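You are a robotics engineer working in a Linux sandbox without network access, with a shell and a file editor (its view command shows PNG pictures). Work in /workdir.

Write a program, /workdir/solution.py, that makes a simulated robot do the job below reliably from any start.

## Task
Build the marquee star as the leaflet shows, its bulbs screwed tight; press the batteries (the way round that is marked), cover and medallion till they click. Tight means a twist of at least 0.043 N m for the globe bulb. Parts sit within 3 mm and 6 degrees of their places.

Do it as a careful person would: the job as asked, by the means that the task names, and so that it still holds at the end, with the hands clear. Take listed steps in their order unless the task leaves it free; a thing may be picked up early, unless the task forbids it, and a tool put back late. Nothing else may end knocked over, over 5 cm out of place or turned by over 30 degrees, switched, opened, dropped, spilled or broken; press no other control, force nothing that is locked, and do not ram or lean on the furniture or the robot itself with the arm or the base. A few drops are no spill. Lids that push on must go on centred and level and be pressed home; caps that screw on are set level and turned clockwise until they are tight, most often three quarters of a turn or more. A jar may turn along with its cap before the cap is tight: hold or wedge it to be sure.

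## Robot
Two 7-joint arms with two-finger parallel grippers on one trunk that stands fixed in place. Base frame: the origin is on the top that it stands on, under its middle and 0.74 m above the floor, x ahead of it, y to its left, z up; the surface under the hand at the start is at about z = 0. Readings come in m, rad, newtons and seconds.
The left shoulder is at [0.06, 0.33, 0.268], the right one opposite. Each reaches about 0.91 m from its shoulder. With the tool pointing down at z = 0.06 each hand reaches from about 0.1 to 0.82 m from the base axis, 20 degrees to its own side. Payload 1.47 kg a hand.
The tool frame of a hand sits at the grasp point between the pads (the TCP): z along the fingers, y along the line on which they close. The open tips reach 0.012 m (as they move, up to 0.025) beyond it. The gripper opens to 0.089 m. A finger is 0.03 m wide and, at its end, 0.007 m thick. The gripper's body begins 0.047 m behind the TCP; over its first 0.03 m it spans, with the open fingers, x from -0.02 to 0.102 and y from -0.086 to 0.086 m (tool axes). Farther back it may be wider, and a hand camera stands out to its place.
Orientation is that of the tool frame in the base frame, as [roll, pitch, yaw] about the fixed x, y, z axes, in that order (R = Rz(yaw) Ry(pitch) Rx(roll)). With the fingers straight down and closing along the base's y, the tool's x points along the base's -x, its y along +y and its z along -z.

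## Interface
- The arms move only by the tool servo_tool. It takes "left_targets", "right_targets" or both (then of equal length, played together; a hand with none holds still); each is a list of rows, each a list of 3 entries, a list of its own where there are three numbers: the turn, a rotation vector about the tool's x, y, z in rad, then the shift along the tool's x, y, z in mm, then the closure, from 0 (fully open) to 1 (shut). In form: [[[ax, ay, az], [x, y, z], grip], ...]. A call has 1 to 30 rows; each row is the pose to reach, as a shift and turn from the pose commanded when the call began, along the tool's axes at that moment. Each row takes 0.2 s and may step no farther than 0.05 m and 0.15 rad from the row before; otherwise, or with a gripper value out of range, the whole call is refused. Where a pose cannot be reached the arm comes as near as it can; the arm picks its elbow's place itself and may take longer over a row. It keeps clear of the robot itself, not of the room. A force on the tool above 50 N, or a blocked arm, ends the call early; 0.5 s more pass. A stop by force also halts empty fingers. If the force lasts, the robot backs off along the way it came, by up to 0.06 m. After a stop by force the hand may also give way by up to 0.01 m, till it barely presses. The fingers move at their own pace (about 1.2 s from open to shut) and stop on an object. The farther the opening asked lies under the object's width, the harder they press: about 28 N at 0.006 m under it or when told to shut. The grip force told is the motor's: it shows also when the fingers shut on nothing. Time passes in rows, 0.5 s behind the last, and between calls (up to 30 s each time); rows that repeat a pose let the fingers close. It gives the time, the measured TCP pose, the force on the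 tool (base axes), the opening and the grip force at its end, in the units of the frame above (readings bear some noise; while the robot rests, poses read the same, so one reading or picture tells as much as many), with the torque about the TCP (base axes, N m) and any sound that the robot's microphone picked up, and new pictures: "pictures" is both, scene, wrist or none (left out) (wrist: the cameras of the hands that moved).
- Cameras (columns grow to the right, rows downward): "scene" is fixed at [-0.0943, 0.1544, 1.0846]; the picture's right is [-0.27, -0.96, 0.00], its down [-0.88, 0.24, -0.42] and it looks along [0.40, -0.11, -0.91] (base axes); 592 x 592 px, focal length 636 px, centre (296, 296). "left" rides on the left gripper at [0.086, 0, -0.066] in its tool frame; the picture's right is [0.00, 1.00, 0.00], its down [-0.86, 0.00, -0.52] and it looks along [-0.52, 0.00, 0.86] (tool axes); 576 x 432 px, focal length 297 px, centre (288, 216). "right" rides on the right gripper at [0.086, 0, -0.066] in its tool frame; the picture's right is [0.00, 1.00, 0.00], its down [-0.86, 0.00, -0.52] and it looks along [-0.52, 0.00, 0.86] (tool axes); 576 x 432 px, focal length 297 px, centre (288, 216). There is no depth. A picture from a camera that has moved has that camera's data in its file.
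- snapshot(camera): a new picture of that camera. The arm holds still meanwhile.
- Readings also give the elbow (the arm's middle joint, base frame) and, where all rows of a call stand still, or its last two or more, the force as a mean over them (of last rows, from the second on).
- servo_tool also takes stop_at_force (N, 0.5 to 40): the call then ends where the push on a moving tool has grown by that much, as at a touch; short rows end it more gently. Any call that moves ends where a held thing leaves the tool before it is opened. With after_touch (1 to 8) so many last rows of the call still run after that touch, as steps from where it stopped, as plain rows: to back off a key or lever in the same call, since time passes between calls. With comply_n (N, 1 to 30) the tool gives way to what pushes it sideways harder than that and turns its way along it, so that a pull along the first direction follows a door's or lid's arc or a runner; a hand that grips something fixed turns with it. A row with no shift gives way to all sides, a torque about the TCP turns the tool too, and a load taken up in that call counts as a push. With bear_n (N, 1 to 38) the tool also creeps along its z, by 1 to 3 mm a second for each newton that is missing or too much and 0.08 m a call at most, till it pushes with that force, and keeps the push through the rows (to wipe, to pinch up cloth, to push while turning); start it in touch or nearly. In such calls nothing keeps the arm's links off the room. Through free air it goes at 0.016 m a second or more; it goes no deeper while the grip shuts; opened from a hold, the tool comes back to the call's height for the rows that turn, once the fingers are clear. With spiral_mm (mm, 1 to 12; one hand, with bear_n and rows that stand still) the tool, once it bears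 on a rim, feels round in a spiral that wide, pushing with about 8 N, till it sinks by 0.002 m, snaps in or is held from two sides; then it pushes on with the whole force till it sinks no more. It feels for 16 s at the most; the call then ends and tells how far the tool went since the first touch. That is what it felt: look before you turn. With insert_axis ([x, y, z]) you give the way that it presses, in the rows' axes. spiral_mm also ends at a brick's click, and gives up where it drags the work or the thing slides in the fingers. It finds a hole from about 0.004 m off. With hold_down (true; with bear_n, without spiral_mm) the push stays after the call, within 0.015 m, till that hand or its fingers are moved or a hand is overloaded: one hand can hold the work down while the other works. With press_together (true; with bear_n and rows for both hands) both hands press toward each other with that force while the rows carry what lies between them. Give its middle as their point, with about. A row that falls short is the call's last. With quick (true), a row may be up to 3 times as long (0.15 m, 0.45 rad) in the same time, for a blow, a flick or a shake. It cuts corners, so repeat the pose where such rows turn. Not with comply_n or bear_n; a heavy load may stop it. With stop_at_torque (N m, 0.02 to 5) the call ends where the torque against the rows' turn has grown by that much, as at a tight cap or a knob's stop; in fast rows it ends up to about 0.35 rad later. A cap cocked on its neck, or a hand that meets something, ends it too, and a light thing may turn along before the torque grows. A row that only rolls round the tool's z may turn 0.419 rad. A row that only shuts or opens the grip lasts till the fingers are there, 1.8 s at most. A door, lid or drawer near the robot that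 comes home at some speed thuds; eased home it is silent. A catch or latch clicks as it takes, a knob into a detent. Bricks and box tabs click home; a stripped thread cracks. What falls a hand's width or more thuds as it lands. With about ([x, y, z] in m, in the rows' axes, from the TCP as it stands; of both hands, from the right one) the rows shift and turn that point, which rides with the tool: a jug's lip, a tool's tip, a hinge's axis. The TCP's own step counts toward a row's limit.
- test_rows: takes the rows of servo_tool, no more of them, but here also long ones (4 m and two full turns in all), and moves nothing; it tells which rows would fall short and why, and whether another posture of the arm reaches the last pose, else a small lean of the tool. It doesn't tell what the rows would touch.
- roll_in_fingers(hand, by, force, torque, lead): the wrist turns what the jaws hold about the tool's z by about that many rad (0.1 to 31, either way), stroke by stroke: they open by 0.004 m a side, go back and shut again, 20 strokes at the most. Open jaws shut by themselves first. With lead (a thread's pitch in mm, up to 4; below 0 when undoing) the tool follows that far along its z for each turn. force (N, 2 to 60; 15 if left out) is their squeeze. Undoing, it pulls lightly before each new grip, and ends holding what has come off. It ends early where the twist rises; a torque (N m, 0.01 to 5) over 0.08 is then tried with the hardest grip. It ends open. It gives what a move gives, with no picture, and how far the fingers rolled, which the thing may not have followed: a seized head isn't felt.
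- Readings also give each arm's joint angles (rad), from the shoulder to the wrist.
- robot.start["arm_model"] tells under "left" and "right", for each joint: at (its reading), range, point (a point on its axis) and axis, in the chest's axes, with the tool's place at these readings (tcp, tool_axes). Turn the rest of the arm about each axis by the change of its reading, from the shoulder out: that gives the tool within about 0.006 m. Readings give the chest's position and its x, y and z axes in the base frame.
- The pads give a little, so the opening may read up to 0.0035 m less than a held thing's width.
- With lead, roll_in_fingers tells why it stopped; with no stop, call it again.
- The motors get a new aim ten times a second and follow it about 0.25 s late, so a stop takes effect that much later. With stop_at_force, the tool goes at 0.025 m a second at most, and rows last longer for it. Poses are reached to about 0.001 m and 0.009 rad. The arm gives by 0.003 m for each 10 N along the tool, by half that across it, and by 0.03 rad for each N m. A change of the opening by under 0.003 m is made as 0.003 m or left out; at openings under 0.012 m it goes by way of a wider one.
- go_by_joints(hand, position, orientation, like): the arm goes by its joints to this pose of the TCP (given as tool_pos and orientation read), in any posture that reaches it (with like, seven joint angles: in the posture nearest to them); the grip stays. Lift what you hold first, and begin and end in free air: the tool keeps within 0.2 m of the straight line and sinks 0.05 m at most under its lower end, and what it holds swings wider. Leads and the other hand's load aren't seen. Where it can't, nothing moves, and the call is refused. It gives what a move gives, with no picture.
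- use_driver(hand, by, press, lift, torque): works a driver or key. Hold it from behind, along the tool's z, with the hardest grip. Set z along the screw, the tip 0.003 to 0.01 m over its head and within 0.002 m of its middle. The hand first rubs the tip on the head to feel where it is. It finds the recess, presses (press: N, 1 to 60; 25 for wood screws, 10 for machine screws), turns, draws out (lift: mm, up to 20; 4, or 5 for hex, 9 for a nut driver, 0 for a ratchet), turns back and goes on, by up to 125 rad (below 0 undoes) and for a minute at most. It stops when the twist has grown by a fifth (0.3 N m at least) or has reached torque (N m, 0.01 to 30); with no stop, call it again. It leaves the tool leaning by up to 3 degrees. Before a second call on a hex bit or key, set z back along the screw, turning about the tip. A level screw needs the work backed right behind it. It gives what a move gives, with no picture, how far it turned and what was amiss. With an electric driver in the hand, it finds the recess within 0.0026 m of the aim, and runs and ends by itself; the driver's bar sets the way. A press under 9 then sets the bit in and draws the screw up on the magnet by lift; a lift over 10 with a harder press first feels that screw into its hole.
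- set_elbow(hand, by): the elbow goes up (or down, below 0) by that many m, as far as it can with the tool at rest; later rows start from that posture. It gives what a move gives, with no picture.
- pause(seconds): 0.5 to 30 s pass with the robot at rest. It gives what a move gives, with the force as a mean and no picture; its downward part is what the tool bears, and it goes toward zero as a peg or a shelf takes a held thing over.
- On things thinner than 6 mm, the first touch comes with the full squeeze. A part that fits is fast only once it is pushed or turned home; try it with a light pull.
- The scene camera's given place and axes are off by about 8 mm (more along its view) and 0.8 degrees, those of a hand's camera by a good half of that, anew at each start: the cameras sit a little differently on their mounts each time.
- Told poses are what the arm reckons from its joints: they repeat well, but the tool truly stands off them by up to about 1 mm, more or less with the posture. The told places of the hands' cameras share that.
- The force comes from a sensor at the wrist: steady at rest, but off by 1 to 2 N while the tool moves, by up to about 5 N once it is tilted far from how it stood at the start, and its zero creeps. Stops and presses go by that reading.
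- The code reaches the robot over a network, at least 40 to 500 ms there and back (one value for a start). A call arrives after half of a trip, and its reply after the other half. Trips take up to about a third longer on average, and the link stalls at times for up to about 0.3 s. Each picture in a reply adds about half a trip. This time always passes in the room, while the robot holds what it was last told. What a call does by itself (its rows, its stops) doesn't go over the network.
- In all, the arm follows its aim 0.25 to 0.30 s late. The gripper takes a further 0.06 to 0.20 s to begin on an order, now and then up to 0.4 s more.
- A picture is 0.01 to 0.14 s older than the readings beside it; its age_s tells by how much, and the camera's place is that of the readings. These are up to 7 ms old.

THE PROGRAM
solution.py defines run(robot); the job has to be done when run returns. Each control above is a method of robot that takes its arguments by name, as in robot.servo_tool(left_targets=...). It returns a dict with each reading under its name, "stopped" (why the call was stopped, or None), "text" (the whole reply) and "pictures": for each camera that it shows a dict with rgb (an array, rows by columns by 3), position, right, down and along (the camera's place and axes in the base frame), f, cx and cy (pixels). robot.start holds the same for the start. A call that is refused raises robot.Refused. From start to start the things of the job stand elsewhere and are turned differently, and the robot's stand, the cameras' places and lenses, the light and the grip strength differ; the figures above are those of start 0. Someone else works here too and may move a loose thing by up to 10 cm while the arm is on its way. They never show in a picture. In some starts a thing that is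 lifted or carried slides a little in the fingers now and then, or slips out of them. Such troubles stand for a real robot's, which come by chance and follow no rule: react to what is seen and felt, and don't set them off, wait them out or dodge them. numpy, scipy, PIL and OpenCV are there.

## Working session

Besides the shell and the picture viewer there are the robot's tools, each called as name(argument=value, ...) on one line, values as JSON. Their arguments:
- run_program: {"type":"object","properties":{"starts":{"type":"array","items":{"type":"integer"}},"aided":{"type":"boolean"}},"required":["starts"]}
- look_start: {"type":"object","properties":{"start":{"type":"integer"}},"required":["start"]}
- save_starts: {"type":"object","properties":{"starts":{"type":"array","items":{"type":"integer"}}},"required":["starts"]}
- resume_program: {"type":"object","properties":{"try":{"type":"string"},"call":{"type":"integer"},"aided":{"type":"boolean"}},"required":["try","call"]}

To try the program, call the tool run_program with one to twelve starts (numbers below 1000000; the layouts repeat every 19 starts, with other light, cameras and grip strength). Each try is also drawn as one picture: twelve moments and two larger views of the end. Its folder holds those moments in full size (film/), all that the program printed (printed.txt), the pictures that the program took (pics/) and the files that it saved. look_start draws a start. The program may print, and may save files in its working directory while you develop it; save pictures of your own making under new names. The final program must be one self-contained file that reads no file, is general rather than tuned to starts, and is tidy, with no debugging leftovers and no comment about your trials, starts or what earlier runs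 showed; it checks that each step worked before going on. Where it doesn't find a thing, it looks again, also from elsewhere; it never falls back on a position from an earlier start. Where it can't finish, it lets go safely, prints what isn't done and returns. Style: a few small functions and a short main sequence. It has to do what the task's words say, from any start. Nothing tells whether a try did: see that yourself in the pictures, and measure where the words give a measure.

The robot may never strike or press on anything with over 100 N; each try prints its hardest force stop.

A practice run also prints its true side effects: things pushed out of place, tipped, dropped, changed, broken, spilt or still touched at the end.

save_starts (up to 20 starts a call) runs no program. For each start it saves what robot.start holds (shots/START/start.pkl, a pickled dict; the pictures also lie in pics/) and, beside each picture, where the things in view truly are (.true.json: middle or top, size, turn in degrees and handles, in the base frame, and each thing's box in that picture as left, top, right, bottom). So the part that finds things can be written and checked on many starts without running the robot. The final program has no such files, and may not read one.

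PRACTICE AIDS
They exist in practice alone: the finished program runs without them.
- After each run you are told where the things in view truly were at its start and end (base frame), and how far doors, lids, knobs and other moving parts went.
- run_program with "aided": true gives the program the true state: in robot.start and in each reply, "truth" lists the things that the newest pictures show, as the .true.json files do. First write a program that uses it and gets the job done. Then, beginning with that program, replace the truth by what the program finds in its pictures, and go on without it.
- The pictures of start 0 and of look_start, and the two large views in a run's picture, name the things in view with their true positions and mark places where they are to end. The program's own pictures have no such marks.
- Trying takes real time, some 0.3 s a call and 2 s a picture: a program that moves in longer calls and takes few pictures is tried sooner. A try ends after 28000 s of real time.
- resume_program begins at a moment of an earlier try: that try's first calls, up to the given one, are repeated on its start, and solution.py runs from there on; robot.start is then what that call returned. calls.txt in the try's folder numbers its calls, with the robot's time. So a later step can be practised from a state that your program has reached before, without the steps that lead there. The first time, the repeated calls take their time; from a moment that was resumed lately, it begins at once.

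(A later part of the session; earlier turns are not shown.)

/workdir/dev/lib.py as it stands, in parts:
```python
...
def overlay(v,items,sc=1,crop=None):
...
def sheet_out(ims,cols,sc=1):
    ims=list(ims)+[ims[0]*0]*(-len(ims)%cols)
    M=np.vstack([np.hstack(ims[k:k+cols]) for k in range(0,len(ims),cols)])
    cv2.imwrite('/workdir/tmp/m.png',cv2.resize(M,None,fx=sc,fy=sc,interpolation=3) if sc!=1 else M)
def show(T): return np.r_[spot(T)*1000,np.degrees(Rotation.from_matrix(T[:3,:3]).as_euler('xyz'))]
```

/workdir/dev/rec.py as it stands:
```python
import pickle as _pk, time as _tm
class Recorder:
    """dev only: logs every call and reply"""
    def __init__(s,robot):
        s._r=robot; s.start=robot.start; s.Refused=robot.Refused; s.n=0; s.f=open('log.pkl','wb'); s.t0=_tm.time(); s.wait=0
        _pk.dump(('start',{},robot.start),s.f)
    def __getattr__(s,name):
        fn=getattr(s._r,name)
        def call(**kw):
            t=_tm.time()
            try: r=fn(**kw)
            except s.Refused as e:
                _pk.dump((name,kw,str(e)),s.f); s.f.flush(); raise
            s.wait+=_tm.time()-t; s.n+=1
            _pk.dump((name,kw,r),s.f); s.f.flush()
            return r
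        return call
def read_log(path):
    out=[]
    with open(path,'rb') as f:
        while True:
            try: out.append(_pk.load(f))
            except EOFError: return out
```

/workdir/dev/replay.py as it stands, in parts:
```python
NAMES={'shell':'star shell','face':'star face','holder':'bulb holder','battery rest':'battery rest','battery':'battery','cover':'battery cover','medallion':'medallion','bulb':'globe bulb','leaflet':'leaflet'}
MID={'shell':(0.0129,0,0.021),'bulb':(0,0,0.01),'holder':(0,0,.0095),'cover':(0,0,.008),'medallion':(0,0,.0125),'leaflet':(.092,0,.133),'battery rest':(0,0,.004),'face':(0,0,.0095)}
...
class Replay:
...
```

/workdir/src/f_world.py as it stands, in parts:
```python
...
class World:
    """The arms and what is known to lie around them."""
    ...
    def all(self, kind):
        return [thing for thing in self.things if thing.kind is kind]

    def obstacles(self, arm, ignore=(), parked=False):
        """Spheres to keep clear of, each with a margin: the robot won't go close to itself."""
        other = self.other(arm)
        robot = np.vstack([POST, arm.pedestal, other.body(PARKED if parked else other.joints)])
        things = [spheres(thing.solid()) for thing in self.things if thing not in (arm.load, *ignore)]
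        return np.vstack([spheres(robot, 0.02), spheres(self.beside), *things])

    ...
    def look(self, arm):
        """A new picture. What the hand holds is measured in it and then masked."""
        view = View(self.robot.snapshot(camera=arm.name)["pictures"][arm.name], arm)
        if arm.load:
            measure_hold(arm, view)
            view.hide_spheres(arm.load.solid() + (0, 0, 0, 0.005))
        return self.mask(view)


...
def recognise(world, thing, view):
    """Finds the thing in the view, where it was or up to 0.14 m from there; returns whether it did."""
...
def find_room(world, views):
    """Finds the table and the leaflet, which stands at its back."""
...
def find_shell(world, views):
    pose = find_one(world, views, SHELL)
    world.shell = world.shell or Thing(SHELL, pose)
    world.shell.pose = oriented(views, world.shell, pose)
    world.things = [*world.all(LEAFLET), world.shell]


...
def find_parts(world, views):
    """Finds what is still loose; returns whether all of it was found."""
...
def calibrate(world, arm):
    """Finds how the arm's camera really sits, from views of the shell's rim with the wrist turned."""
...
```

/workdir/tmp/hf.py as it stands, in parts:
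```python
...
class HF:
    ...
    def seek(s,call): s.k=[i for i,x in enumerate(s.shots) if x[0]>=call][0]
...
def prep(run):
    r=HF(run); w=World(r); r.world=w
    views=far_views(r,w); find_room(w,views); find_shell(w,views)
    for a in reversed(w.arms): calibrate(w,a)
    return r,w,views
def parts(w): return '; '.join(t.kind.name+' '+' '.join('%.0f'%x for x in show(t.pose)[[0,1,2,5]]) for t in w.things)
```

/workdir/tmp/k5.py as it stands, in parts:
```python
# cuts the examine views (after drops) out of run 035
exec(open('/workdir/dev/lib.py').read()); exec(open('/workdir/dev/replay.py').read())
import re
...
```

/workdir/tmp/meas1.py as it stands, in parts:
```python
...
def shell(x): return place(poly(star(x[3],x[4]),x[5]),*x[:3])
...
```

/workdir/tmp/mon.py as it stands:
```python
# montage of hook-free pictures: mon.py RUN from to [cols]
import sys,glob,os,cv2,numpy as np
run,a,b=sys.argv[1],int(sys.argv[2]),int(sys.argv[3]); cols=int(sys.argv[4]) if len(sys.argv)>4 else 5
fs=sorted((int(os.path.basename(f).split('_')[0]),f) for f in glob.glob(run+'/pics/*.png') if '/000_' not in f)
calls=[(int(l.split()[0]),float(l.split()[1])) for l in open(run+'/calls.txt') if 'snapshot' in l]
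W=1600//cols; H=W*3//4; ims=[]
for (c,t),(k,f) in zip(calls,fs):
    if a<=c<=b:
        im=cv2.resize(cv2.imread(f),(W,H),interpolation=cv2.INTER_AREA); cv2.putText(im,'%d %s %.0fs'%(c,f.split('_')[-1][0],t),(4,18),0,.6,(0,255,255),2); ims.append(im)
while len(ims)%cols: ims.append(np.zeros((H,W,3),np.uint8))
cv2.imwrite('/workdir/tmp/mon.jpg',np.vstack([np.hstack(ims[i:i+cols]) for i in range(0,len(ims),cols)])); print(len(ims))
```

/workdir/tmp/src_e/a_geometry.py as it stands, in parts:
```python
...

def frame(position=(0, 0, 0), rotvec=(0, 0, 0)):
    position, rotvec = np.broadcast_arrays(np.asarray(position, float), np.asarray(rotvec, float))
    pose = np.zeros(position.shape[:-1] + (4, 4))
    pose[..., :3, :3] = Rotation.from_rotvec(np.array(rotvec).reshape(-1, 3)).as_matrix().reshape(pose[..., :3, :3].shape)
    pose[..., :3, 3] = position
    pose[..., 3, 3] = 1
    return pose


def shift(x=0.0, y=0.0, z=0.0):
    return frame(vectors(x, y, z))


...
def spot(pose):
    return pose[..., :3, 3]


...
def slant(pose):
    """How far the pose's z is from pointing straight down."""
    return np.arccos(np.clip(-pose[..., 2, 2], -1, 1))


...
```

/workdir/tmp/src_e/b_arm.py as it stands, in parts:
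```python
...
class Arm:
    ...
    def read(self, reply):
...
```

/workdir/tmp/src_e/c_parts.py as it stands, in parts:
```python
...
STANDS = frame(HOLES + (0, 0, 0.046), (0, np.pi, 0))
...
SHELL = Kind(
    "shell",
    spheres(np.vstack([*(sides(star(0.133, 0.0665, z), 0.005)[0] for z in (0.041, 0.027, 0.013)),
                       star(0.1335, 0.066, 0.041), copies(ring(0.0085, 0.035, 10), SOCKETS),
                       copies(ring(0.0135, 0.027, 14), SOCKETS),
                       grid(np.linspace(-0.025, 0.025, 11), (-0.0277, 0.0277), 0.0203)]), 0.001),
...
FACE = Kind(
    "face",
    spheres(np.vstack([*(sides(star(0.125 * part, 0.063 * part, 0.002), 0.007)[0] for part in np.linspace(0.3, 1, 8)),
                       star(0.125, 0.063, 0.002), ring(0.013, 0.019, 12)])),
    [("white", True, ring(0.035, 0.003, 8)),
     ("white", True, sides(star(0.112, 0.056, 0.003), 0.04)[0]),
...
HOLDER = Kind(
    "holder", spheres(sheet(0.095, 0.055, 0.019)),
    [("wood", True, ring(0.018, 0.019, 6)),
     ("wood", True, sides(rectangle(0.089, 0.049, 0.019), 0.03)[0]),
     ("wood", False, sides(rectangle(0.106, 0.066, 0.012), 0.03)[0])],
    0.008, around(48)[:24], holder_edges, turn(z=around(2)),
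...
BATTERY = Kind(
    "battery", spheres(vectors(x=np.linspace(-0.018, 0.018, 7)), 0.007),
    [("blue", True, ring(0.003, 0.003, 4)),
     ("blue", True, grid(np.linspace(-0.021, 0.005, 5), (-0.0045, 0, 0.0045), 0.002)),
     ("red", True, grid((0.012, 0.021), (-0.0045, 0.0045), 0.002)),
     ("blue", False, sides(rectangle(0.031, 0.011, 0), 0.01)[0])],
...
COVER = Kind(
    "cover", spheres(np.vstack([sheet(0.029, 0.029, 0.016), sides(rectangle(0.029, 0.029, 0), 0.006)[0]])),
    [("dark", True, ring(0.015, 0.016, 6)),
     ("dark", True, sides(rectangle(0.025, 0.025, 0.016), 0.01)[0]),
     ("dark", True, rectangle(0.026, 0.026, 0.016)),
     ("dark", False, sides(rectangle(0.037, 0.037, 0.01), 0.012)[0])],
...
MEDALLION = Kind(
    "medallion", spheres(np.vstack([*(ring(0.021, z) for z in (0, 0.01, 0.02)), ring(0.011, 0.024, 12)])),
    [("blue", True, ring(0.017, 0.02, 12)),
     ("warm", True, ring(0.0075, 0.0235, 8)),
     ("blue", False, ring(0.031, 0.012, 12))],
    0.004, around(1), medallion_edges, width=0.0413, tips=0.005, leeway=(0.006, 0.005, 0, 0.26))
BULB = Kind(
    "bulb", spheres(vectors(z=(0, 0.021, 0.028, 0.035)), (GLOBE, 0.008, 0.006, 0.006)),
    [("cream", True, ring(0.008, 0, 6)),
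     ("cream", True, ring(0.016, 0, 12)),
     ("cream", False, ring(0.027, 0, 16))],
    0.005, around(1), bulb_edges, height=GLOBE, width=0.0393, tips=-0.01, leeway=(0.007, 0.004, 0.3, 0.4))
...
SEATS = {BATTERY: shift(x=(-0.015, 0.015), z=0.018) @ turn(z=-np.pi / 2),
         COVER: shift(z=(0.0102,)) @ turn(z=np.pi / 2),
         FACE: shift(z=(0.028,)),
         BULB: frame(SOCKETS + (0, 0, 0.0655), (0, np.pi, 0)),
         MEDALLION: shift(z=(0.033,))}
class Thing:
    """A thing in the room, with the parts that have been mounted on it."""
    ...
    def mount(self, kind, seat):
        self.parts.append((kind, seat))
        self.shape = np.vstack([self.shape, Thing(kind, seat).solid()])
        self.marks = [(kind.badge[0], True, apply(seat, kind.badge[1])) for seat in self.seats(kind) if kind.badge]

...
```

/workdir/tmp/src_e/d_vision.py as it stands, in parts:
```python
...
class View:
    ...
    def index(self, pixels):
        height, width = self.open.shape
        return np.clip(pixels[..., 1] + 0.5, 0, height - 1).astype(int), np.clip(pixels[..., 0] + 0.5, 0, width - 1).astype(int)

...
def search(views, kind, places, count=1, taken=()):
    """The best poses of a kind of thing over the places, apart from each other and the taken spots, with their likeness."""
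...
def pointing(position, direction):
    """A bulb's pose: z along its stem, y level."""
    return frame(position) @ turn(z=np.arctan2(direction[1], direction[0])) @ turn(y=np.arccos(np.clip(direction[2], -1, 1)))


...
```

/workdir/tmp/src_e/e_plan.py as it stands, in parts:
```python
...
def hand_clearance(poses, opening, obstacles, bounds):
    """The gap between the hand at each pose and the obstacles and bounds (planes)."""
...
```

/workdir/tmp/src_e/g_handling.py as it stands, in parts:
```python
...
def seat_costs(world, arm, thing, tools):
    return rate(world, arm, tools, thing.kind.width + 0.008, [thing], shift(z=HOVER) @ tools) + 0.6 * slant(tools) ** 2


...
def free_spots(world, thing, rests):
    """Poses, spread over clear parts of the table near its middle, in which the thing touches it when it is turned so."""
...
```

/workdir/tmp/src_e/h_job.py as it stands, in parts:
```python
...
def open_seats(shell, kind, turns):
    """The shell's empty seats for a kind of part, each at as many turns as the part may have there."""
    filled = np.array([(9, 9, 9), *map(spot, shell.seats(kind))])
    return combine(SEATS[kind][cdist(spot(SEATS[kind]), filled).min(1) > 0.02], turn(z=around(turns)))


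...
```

```bash
cd /workdir && export OMP_NUM_THREADS=1 OPENBLAS_NUM_THREADS=1 && cat > tmp/z1.py <<'E'
exec(open('/workdir/tmp/hf.py').read())
r,w,views=prep('runs/036_start142'); find_parts(w,views); print(parts(w))
for k in (BATTERY,COVER,FACE,BULB):
    w.things=[t for t in w.things if t.kind is not k]
    for s_ in SEATS[k]: w.shell.mount(k,shift(z=-0.0035*(k is BULB))@s_)
m=w.all(MEDALLION)[0]; a=w.arms[1]; ims=[]
r.seek(823); a.width=.055
for _ in range(2):
    v=w.look(a); print(recognise(w,m,v),show(m.pose)); ims.append(overlay(v,[(MEDALLION,m.pose)],2,500))
hold=inv(a.pose)@m.pose; a.load=m; a.width=.0414; a.gripped=a.hold=shift(y=-hold[1,3])@hold; print('hold',show(a.hold))
for _ in range(2):
    v=w.look(a); print('hold',show(a.hold),recognise(w,w.shell,v),show(w.shell.pose),'load',show(m.pose),'tool',show(a.pose)); ims.append(overlay(v,[(MEDALLION,m.pose),(SHELL,w.shell.pose)],2,500))
    seats=open_seats(w.shell,MEDALLION,20); tools=w.shell.pose@seats@inv(a.hold); print(seat_costs(w,a,m,tools)); print(hand_clearance(tools,m.kind.width+.008,w.obstacles(a,[m],True),w.bounds)*1000)
sp=free_spots(w,m,np.eye(4)); print(seat_costs(w,a,m,sp@inv(a.hold)))
sheet_out(ims,4,.8)
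E
python tmp/z1.py
```

```text
leaflet 533 47 0 1; shell 327 67 0 4; face 322 392 0 5; holder 381 -206 0 90; battery rest 253 -178 0 81; battery 275 -180 11 82; battery 230 -173 11 -98; cover 513 -228 0 73; medallion 455 -357 0 -0; bulb 295 -281 16 38; bulb 457 -117 19 -54; bulb 352 -140 44 -0; bulb 103 -1 20 -87; bulb 41 -134 19 10
True [ 455.7 -357.2    0.     0.     0.    -0. ]
True [ 455.7 -357.3    0.     0.     0.    -0. ]
hold [   1.3    0.    28.9 -179.9    0.3  -89.7]
hold [   0.3    0.    22.5 -178.5    2.4  -90.4] True [323.3  67.3   0.    0.    0.   -3.3] load [321.6  66.9 109.5   1.5  -2.3 178.3] tool [321.6  66.6 132.1 179.9   0.   87.9]
[inf inf inf inf inf inf inf inf inf inf inf inf inf inf inf inf inf inf inf inf]
[-0.7 -0.6  0.8 -1.  -0.7 -0.6  0.8 -1.  -0.7 -0.6  0.8 -1.  -0.7 -0.6  0.8 -1.  -0.7 -0.6  0.8 -1. ]
hold [  -0.2    0.3   18.7 -177.5    1.5  -88.6] True [323.3  67.5   0.    0.    0.   -3.3] load [322.4  67.4  56.6   0.6  -2.2 174.6] tool [ 322.3   67.    75.3 -179.3   -1.9   85.9]
[inf inf inf inf inf inf inf inf inf inf inf inf inf inf inf inf inf inf inf inf]
[-1.3 -1.1 -0.2 -1.8 -1.3 -1.1 -0.2 -1.8 -1.3 -1.1 -0.2 -1.8 -1.3 -1.1 -0.2 -1.8 -1.3 -1.1 -0.2 -1.8]
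[inf inf inf inf inf inf inf inf inf inf inf inf inf inf inf inf inf inf inf inf inf inf inf inf inf inf inf inf inf inf inf inf inf inf inf inf inf inf inf inf inf inf
 inf inf inf inf inf inf inf inf inf inf inf inf inf inf]
```

View /workdir/tmp/m.png

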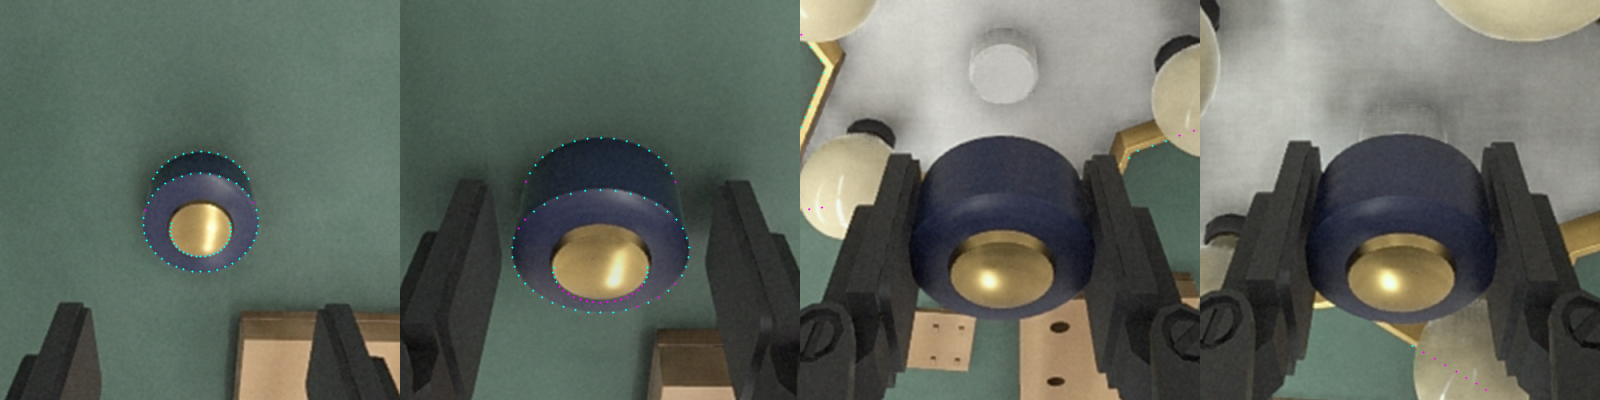

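```bash
cd /workdir && export OMP_NUM_THREADS=1 OPENBLAS_NUM_THREADS=1 && grep snapshot runs/036_start133/calls.txt | awk '$1>470 && $1<600{printf "%s ",$1}'; echo; python tmp/mon.py runs/036_start133 480 522 5
```

```text
472 480 483 487 490 493 497 500 504 507 510 516 519 523 526 530 533 537 540 562 565 568 571 575 578 582 585 594 597 
15
```

View /workdir/tmp/mon.jpg

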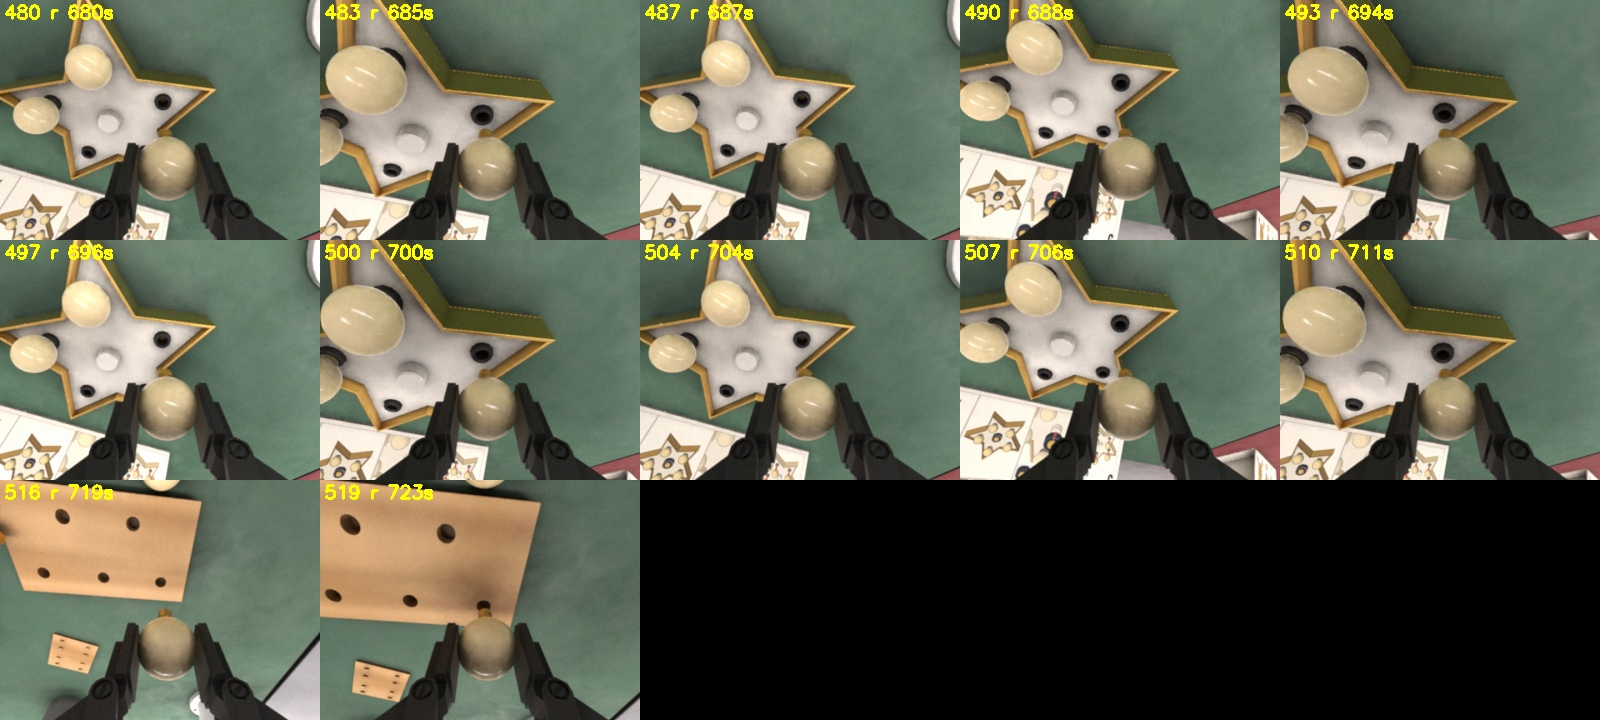

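```bash
cd /workdir && export OMP_NUM_THREADS=1 OPENBLAS_NUM_THREADS=1 && grep snapshot runs/036_start133/calls.txt | awk '$1>430 && $1<481{printf "%s ",$1}'; echo; cat > tmp/z2.py <<'E'
exec(open('/workdir/tmp/hf.py').read())
r,w,views=prep('runs/036_start133'); find_parts(w,views)
pickle.dump((r.k,[a.mount for a in w.arms]),open('/workdir/tmp/z2.pkl','wb'))
a=w.arms[1]; ims=[]; H=w.all(HOLDER)[0]
r.seek(472); a.width=.053; v=w.look(a)
S=spot(H.pose@STANDS); P=(H.pose@STANDS)[norm(S-spot(a.pose),axis=1).argmin()]
b=Thing(BULB,P); w.things.append(b); print(recognise(w,H,v),recognise(w,b,v),show(b.pose),b.pose[:3,2]*100,show(a.pose)); ims.append(overlay(v,[(BULB,b.pose)],3,330))
hold=inv(a.pose)@b.pose; a.load=b; a.width=.0393; a.gripped=a.hold=shift(y=-hold[1,3])@hold
ang=lambda h:np.degrees([np.arctan2(h[0,2],h[2,2]),np.arcsin(h[1,2])])
print('hold',spot(a.hold)*1000,ang(a.hold))
_hs=held_stem
def held_stem(view,pose):
    p=_hs(view,pose); ims.append(overlay(view,[(BULB,p)],3,330)); return p
while r.shots[r.k][0]<586:
    c=r.shots[r.k][0]; v=w.look(a); print(c,'hold',spot(a.hold)*1000,ang(a.hold),'gripped',ang(a.gripped),'tool tilt %.0f z %.0f'%(np.degrees(slant(a.pose)),1e3*spot(a.pose)[2]))
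sheet_out(ims,7,.75)
E
python tmp/z2.py
```

```text
443 448 454 457 467 472 480 
True True [350.8 -40.1  45.1 180.    0.  180. ] [   0.    0. -100.] [350.5 -41.2  60.1 179.9   0.1  60.1]
hold [ 1.2  0.  15. ] [ 0.1 -0.1]
480 hold [ 1.2 -0.6 15.3] [ 8.4 -0.5] gripped [ 0.1 -0.1] tool tilt 1 z 154
483 hold [ 1.  -0.5 15.4] [ 0.8 -0.3] gripped [ 0.1 -0.1] tool tilt 8 z 104
487 hold [ 1.2 -0.6 15.3] [12.5 -1.1] gripped [ 0.1 -0.1] tool tilt 1 z 154
490 hold [ 0.  -0.  16.3] [ 1.7 -1. ] gripped [ 0.1 -0.1] tool tilt 12 z 155
493 hold [ 1.  -0.6 15.4] [ 0.7 -0.2] gripped [ 0.1 -0.1] tool tilt 12 z 105
497 hold [ 1.2 -0.6 15.3] [10.5 -2. ] gripped [ 0.1 -0.1] tool tilt 1 z 154
500 hold [ 1.  -0.5 15.3] [ 0.6 -0.3] gripped [ 0.1 -0.1] tool tilt 11 z 104
504 hold [ 1.1 -0.6 15.3] [10.7 -2.9] gripped [ 0.1 -0.1] tool tilt 1 z 154
507 hold [ 0.4 -0.2 15.9] [ 1.1 -0.8] gripped [ 0.1 -0.1] tool tilt 12 z 154
510 hold [ 0.6 -0.4 15.6] [ 1.2 -0.5] gripped [ 0.1 -0.1] tool tilt 11 z 105
516 hold [ 1.1 -0.6 15.3] [ 0.7 -0.2] gripped [ 0.1 -0.1] tool tilt 2 z 132
519 hold [ 0.3 -0.4 15.9] [ 4.1 -0.5] gripped [ 0.1 -0.1] tool tilt 1 z 82
523 hold [ 0.8 -0.6 15.6] [ 0.8 -0.2] gripped [ 4.1 -0.5] tool tilt 17 z 132
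526 hold [ 1.1 -0.5 15.4] [ 0.7 -0.2] gripped [ 4.1 -0.5] tool tilt 17 z 81
530 hold [ 0.8 -0.5 15.6] [ 1.  -0.3] gripped [ 4.1 -0.5] tool tilt 12 z 131
533 hold [ 1.1 -0.6 15.4] [ 0.6 -0.2] gripped [ 4.1 -0.5] tool tilt 17 z 81
537 hold [ 0.8 -0.4 15.7] [ 0.9 -0.4] gripped [ 4.1 -0.5] tool tilt 12 z 131
540 hold [ 1.1 -0.6 15.4] [ 0.6 -0.2] gripped [ 4.1 -0.5] tool tilt 17 z 81
562 hold [-0.4 -0.6 16.1] [ 0.1 -5.7] gripped [ 4.1 -0.5] tool tilt 17 z 132
565 hold [ 0.5 -0.6 14.8] [ 0.3 -5.8] gripped [ 4.1 -0.5] tool tilt 6 z 132
568 hold [-0.  -0.6 15.1] [  0.2 -10.2] gripped [ 4.1 -0.5] tool tilt 16 z 131
571 hold [ 0.5 -0.4 13.8] [  0.8 -10.3] gripped [  0.2 -10.2] tool tilt 14 z 80
575 hold [ 1.3 -0.6 13.2] [ 0.2 -9.9] gripped [  0.2 -10.2] tool tilt 10 z 129
578 hold [ 1.5 -0.5 13.2] [ -0.1 -10.2] gripped [ 0.2 -9.9] tool tilt 15 z 81
582 hold [ 1.5 -0.6 13.1] [  0.2 -10. ] gripped [ 0.2 -9.9] tool tilt 11 z 129
585 hold [ 0.9 -0.4 13.5] [  2.9 -10.9] gripped [ 0.2 -9.9] tool tilt 10 z 80
```

View /workdir/tmp/m.png

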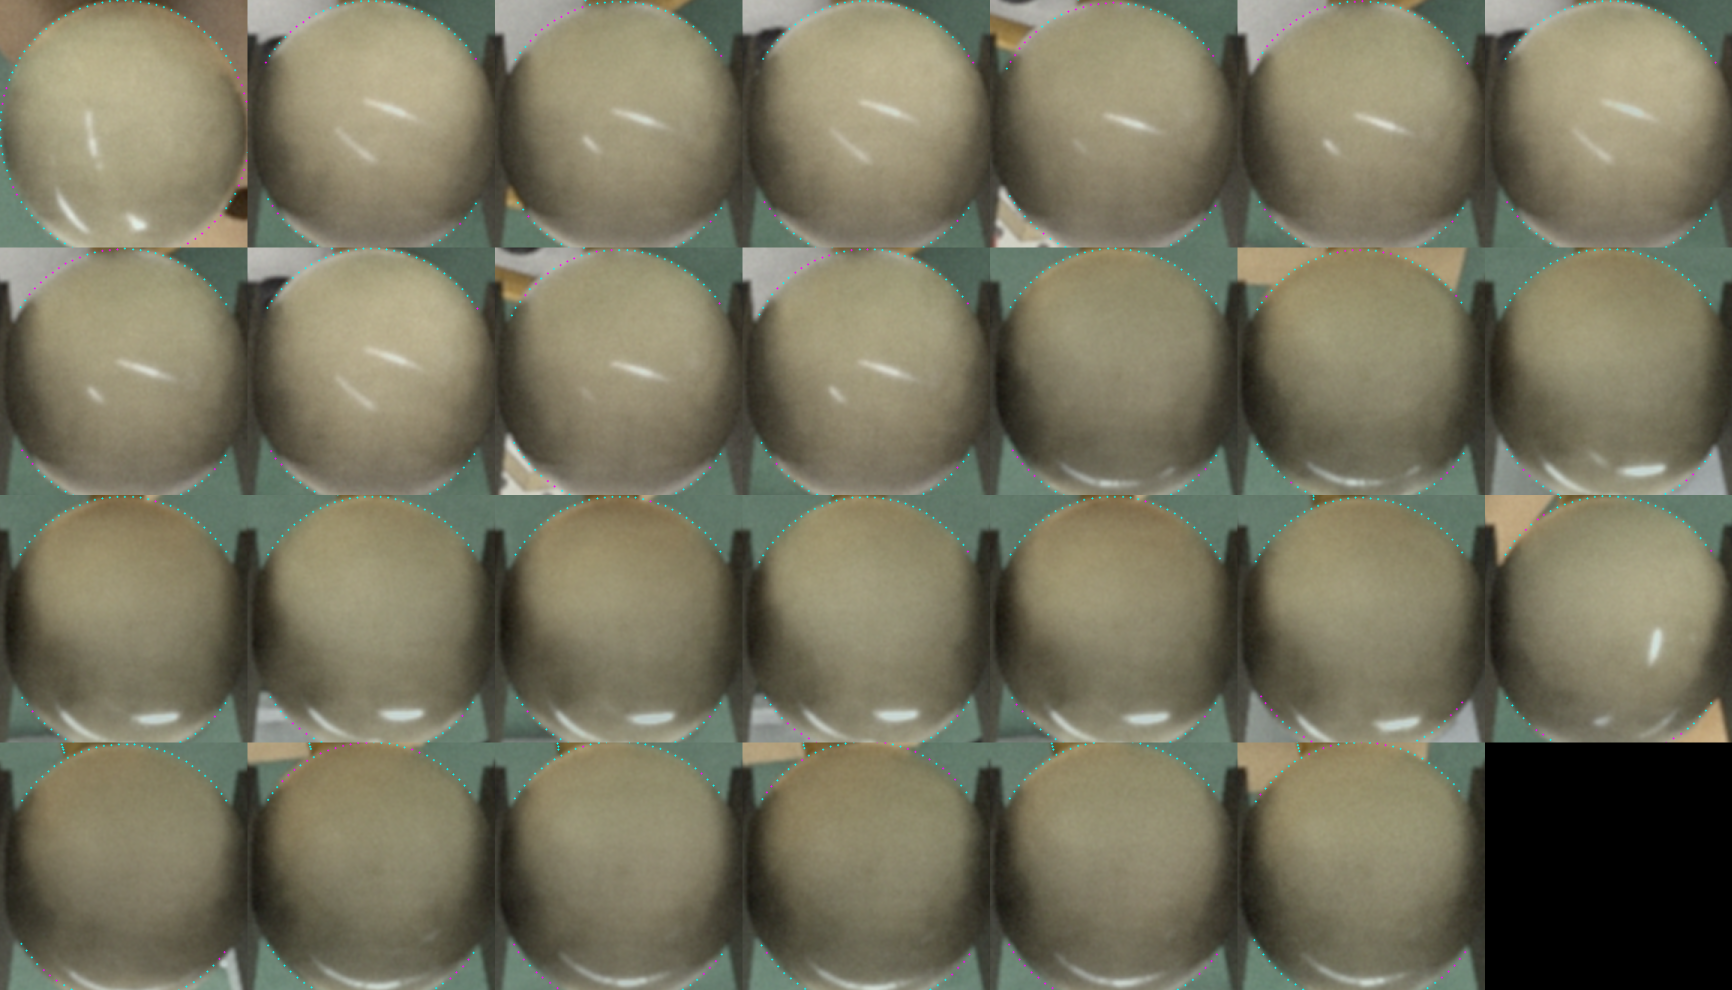

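```bash
cd /workdir && export OMP_NUM_THREADS=1 OPENBLAS_NUM_THREADS=1 && grep -l "held_stem\|measure_hold" tmp/*.py dev/*.py; ls runs/*/log.pkl | sed 's/_start.*//' | uniq -c; grep -h "hold bulb" runs/0{15,16,17,18,19,20,21,22,23,24}*/dev.txt 2>/dev/null | wc -l; grep "hold bulb" runs/*/dev.txt | python -c "
import sys,re
for l in sys.stdin:
    m=re.search(r'change \[(.*)\] err (.*)',l)
    c=[float(x) for x in m[1].split()]; e=m[2].split('/')
    if max(map(abs,c[3:]))>6 and int(l.split('/')[1][:3])>=15: print(l.strip()[:150])
" | tail -50
```

```text
tmp/final_a.py
tmp/final_b.py
tmp/final_c.py
tmp/final_d.py
tmp/final_e.py
tmp/z2.py
dev/hooks.py
      3 runs/008
     10 runs/009
      1 runs/010
      4 runs/011
      8 runs/013
      4 runs/014
     12 runs/015
     12 runs/016
     12 runs/019
     12 runs/021
     12 runs/025
      2 runs/028
      2 runs/029
      1 runs/030
      1 runs/031
     12 runs/034
     12 runs/035
1101
runs/016_start18/dev.txt:778 1163   hold bulb sup 0.84 change [ -1.   -0.2   1.1   2.5 -16.5   0.4] err 3/-1/33/-1
runs/016_start19/dev.txt:589  975   hold bulb sup 0.71 change [ 0.4  0.3 -0.6  0.4  9.  -0.1] err 1/0/0/9
runs/016_start19/dev.txt:592  980   hold bulb sup 0.89 change [-0.1 -0.1  0.4 -0.4 -7.9  0.1] err 1/-0/0/-1
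runs/016_start20/dev.txt:284  512   hold bulb sup 0.72 change [-0.5 -0.8  0.8 -0.2 16.8  0.1] err 2/-0/0/17
runs/016_start20/dev.txt:287  517   hold bulb sup 0.95 change [ -0.1   0.8   0.1  -0.2 -15.8  -0. ] err 2/-1/-149/-1
runs/016_start20/dev.txt:699 1266   hold bulb sup 0.79 change [  0.6   0.7  -2.7 -12.2   0.9   0.2] err 0/-0/-129/-1
runs/016_start21/dev.txt:487  837   hold bulb sup 0.91 change [ 0.6  0.7 -0.2  6.5  2.9  0. ] err 2/-1/0/1
runs/016_start23/dev.txt:388  707   hold bulb sup 0.88 change [-0.5 -1.1  0.5  0.1 -6.1  0. ] err 2/-1/0/-0
runs/016_start23/dev.txt:729 1387   hold bulb sup 0.78 change [ 1.7 -0.4  0.2 -1.8 12.4 -0.1] err 3/0/0/10
runs/016_start23/dev.txt:733 1391   hold bulb sup 0.95 change [  0.2   0.2  -0.1   0.4 -12.1   0.2] err 1/-1/147/-1
runs/016_start30/dev.txt:616 1062   hold bulb sup 0.81 change [ 0.1  0.1  0.9 -1.7 13.6 -0.5] err 2/0/0/13
runs/016_start30/dev.txt:620 1071   hold bulb sup 0.80 change [  0.2  -0.2   0.    1.7 -13.8   0.6] err 1/0/-17/-1
runs/016_start30/dev.txt:772 1360   hold bulb sup 0.90 change [-0.9  0.6 -0.3 -6.4 -0.5  4. ] err 2/-0/0/-0
runs/016_start32/dev.txt:621 1173   hold bulb sup 0.72 change [ 1.4 -0.6 -1.8 -0.4  8.4 -0. ] err 2/-0/0/5
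runs/016_start32/dev.txt:624 1178   hold bulb sup 0.89 change [ -0.1   0.4   0.3  -0.1 -11.8   0.1] err 2/-1/70/-1
runs/016_start32/dev.txt:752 1422   hold bulb sup 0.71 change [ 1.3 -0.7 -1.   3.6  6.7  0. ] err 1/-1/0/4
runs/016_start32/dev.txt:755 1428   hold bulb sup 0.90 change [-0.3  0.3 -0.3 -0.4 -7.8 -0.3] err 2/-1/0/-0
runs/019_start42/dev.txt:347  513   hold bulb sup 0.88 change [ 0.1  0.  -0.1 -6.6  0.3 -0.1] err 0/-1/0/-0
runs/019_start49/dev.txt:282  475   hold bulb sup 0.90 change [-0.2  0.1 -0.1 -0.5 -8.3  0.4] err 1/1/0/-2
runs/019_start53/dev.txt:670 1241   hold bulb sup 0.81 change [ 0.2  1.3 -0.2 -0.2  7.3 -0. ] err 1/-1/0/7
runs/019_start53/dev.txt:673 1246   hold bulb sup 0.95 change [ 0.4 -0.5  0.2  0.  -6.4  0. ] err 1/-0/0/-1
runs/019_start53/dev.txt:677 1250   hold bulb sup 0.82 change [-1.4 -0.1  0.9  3.1  9.7 -0.1] err 1/-1/0/9
runs/019_start53/dev.txt:680 1255   hold bulb sup 0.94 change [ 0.5  0.4 -0.5 -2.8 -9.6  0.1] err 2/-1/-77/-1
runs/019_start53/dev.txt:684 1260   hold bulb sup 0.80 change [ 0.4 -0.1 -0.5  3.5  9.  -0.2] err 1/-1/0/9
runs/019_start53/dev.txt:687 1265   hold bulb sup 0.92 change [-0.5  0.   0.5 -3.5 -9.1  0.2] err 2/-1/-72/-1
runs/019_start53/dev.txt:858 1684   hold bulb sup 0.79 change [ 0.6 -0.1 -0.1  0.2  6.9  0. ] err 2/-0/0/7
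runs/021_start60/dev.txt:603  939   hold bulb sup 0.69 change [ 0.6 -0.2 -0.6 -1.2  9.9  0. ] err nan/nan/nan
runs/021_start60/dev.txt:606  943   hold bulb sup 0.79 change [-0.3 -0.2  0.6  1.3 -9.  -0. ] err nan/nan/nan
runs/021_start62/dev.txt:337  608   hold bulb sup 0.98 change [ 1.3  0.6 -0.8  8.6  1.7 -0. ] err nan/nan/nan
runs/021_start62/dev.txt:669 1250   hold bulb sup 0.86 change [-2.9 -0.7  1.2 17.4  0.3 -0.2] err nan/nan/nan
runs/021_start63/dev.txt:332  545   hold bulb sup 0.83 change [-0.9 -0.  -0.5  7.3  0.8 -0. ] err nan/nan/nan
runs/021_start63/dev.txt:652 1097   hold bulb sup 0.88 change [-1.5  0.   3.9  1.   7.7 -0.8] err nan/nan/nan
runs/021_start63/dev.txt:656 1104   hold bulb sup 0.98 change [ 3.1 -0.7 -3.5 -0.9 -7.2  0.7] err nan/nan/nan
runs/021_start65/dev.txt:423  662   hold bulb sup 0.47 change [-0.6 -0.  -0.4 -2.5 12.1  1. ] err nan/nan/nan
runs/021_start65/dev.txt:426  665   hold bulb sup 0.41 change [-0.8 -1.4  1.   3.9 -7.1 -2.8] err nan/nan/nan
runs/021_start65/dev.txt:916 1442   hold bulb sup 0.73 change [-0.1  0.6 -1.4  7.   0.8  0. ] err nan/nan/nan
runs/021_start65/dev.txt:1046 1678   hold bulb sup 0.96 change [ 0.1  0.4 -0.7  8.9  1.2  0.1] err nan/nan/nan
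runs/021_start68/dev.txt:327  704   hold bulb sup 0.98 change [-2.1  0.8 -0.3 -0.4 -6.8  0.1] err nan/nan/nan
runs/021_start72/dev.txt:517 1144   hold bulb sup 0.93 change [ 0.1 -0.3 -1.2 11.7  1.2 -0.1] err nan/nan/nan
runs/021_start72/dev.txt:909 1961   hold bulb sup 0.89 change [  0.3  -0.2  -1.7 -16.6   2.   -0. ] err nan/nan/nan
runs/025_start100/dev.txt:432  672   hold bulb sup 0.74 change [-0.3 -0.8  1.4 -0.8 12.1  0.1] err nan/nan/nan
runs/025_start100/dev.txt:435  677   hold bulb sup 0.94 change [ -0.2   1.1  -2.6  -6.7 -11.3   0.7] err nan/nan/nan
runs/025_start100/dev.txt:582  973   hold bulb sup 0.90 change [  1.2  -0.2  -2.2 -13.4  -0.1   0.2] err nan/nan/nan
runs/025_start102/dev.txt:320  552   hold bulb sup 0.73 change [-0.3 -0.6  0.8 -1.9 10.8  0.1] err nan/nan/nan
runs/025_start102/dev.txt:323  558   hold bulb sup 0.83 change [ 1.4  1.5 -0.9  1.4 -9.6 -0.1] err nan/nan/nan
runs/025_start74/dev.txt:438  600   hold bulb sup 0.77 change [ 0.1 -0.3 -0.4 -0.3  6.4  0. ] err nan/nan/nan
runs/025_start93/dev.txt:437  750   hold bulb sup 0.79 change [-0.1 -0.2 -1.1  6.3  0.8 -0.1] err nan/nan/nan
runs/025_start98/dev.txt:564  934   hold bulb sup 0.92 change [-0.3 -0.1 -0.4 -5.3  1.8  6.2] err nan/nan/nan
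runs/025_start98/dev.txt:718 1178   hold bulb sup 0.72 change [-1.1  0.4 -0.   0.4  8.8 -0. ] err nan/nan/nan
runs/025_start98/dev.txt:721 1183   hold bulb sup 0.83 change [ 0.3 -0.1  0.1 -0.1 -8.2 -0. ] err nan/nan/nan
```

```bash
cd /workdir && export OMP_NUM_THREADS=1 OPENBLAS_NUM_THREADS=1 && cat > tmp/z3.py <<'E'
# held-bulb looks of aided runs: expected direction (true one at the grip), true direction now, and the fits
exec(open('/workdir/dev/lib.py').read()); exec(open('/workdir/dev/replay.py').read())
import re
travel=vantage=lambda *a,**k:None
def true_pose(T,near):
    c=[t for t in T if t['name']=='globe bulb']
    if not c: return None
    t=min(c,key=lambda t:norm(np.array(t['centre'])-near)); y,p=np.radians([t['yaw']+180,t['tilt']])
    if norm(np.array(t['centre'])-near)>.03: return None
    d=np.array([np.sin(p)*np.cos(y),np.sin(p)*np.sin(y),-np.cos(p)]); return t,pointing(np.array(t['centre'])-0.01*d,d)
out=[]
for run in sys.argv[2:]:
    txt=open(run+'/dev.txt').read()
    r=Replay(run); w=World(r); r.world=w
    def nxt(): return w.look(w.arms[r.shots[r.k][1]=='right'])
    far=lambda k: abs(r.shots[k][2]['pictures'][r.shots[k][1]]['position'][2]-0.5)<0.02
    v=[]
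    try:
        while far(r.k): v.append(nxt())
        find_room(w,v); find_shell(w,v)
        for a in reversed(w.arms): calibrate(w,a)
    except Exception as e: print(run,'skip',repr(e)); continue
    L=[x for x in read_log(run+'/log.pkl')[1:] if not isinstance(x[2],str)]; nums=[i+1 for i,x in enumerate(L) if x[0]=='snapshot']
    seen=None; n0=len(out)
    for l in txt.split('\n'):
        m=re.match(r' *(\d+) +\d+ +see bulb True sup \S+ \[(.*?)\]',l)
        if m and int(m[1]) in nums:
            x=[float(q) for q in m[2].split()]; st,cam,rep=r.shots[nums.index(int(m[1]))]; a=w.arms[cam=='right']; a.read(st)
            h=inv(a.pose)@frame(np.array(x[:3])/1000,Rotation.from_euler('xyz',x[3:],degrees=True).as_rotvec()); seen=shift(y=-h[1,3])@h
        m=re.match(r' *(\d+) +\d+ +hold bulb .*err (\S+)',l)
        if m and seen is not None and int(m[1]) in nums:
            st,cam,rep=r.shots[nums.index(int(m[1]))]; a=w.arms[cam=='right']; a.read(st)
            tp=true_pose(rep.get('truth',[]),spot(a.pose@seen))
            if tp is None: continue
            p=rep['pictures'][cam]
            out.append(dict(run=run,n=int(m[1]),pic=p,pose=a.pose,width=a.width,mount=a.mount,gripped=seen,true=tp[1],t=tp[0],err=m[2]))
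    print(run,len(out)-n0,flush=True)
pickle.dump(out,open(sys.argv[1],'wb'))
E
(python tmp/z3.py tmp/held_a.pkl runs/016_start* > tmp/za.txt 2>&1 & python tmp/z3.py tmp/held_b.pkl runs/019_start* > tmp/zb.txt 2>&1; wait); cat tmp/za.txt tmp/zb.txt; ls -la tmp/held_*
```

```text
runs/016_start16 23
runs/016_start17 23
runs/016_start18 28
runs/016_start19 22
runs/016_start20 21
runs/016_start21 20
runs/016_start23 22
runs/016_start30 23
runs/016_start31 20
runs/016_start32 24
runs/016_start33 20
runs/016_start34 12
runs/019_start35 23
runs/019_start36 23
runs/019_start37 16
runs/019_start38 22
runs/019_start39 18
runs/019_start41 0
runs/019_start42 25
runs/019_start43 20
runs/019_start49 20
runs/019_start50 20
runs/019_start51 20
runs/019_start53 31
-rw-r--r-- 1 agent agent 192871561 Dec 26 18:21 tmp/held_a.pkl
-rw-r--r-- 1 agent agent 177920510 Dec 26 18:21 tmp/held_b.pkl
```

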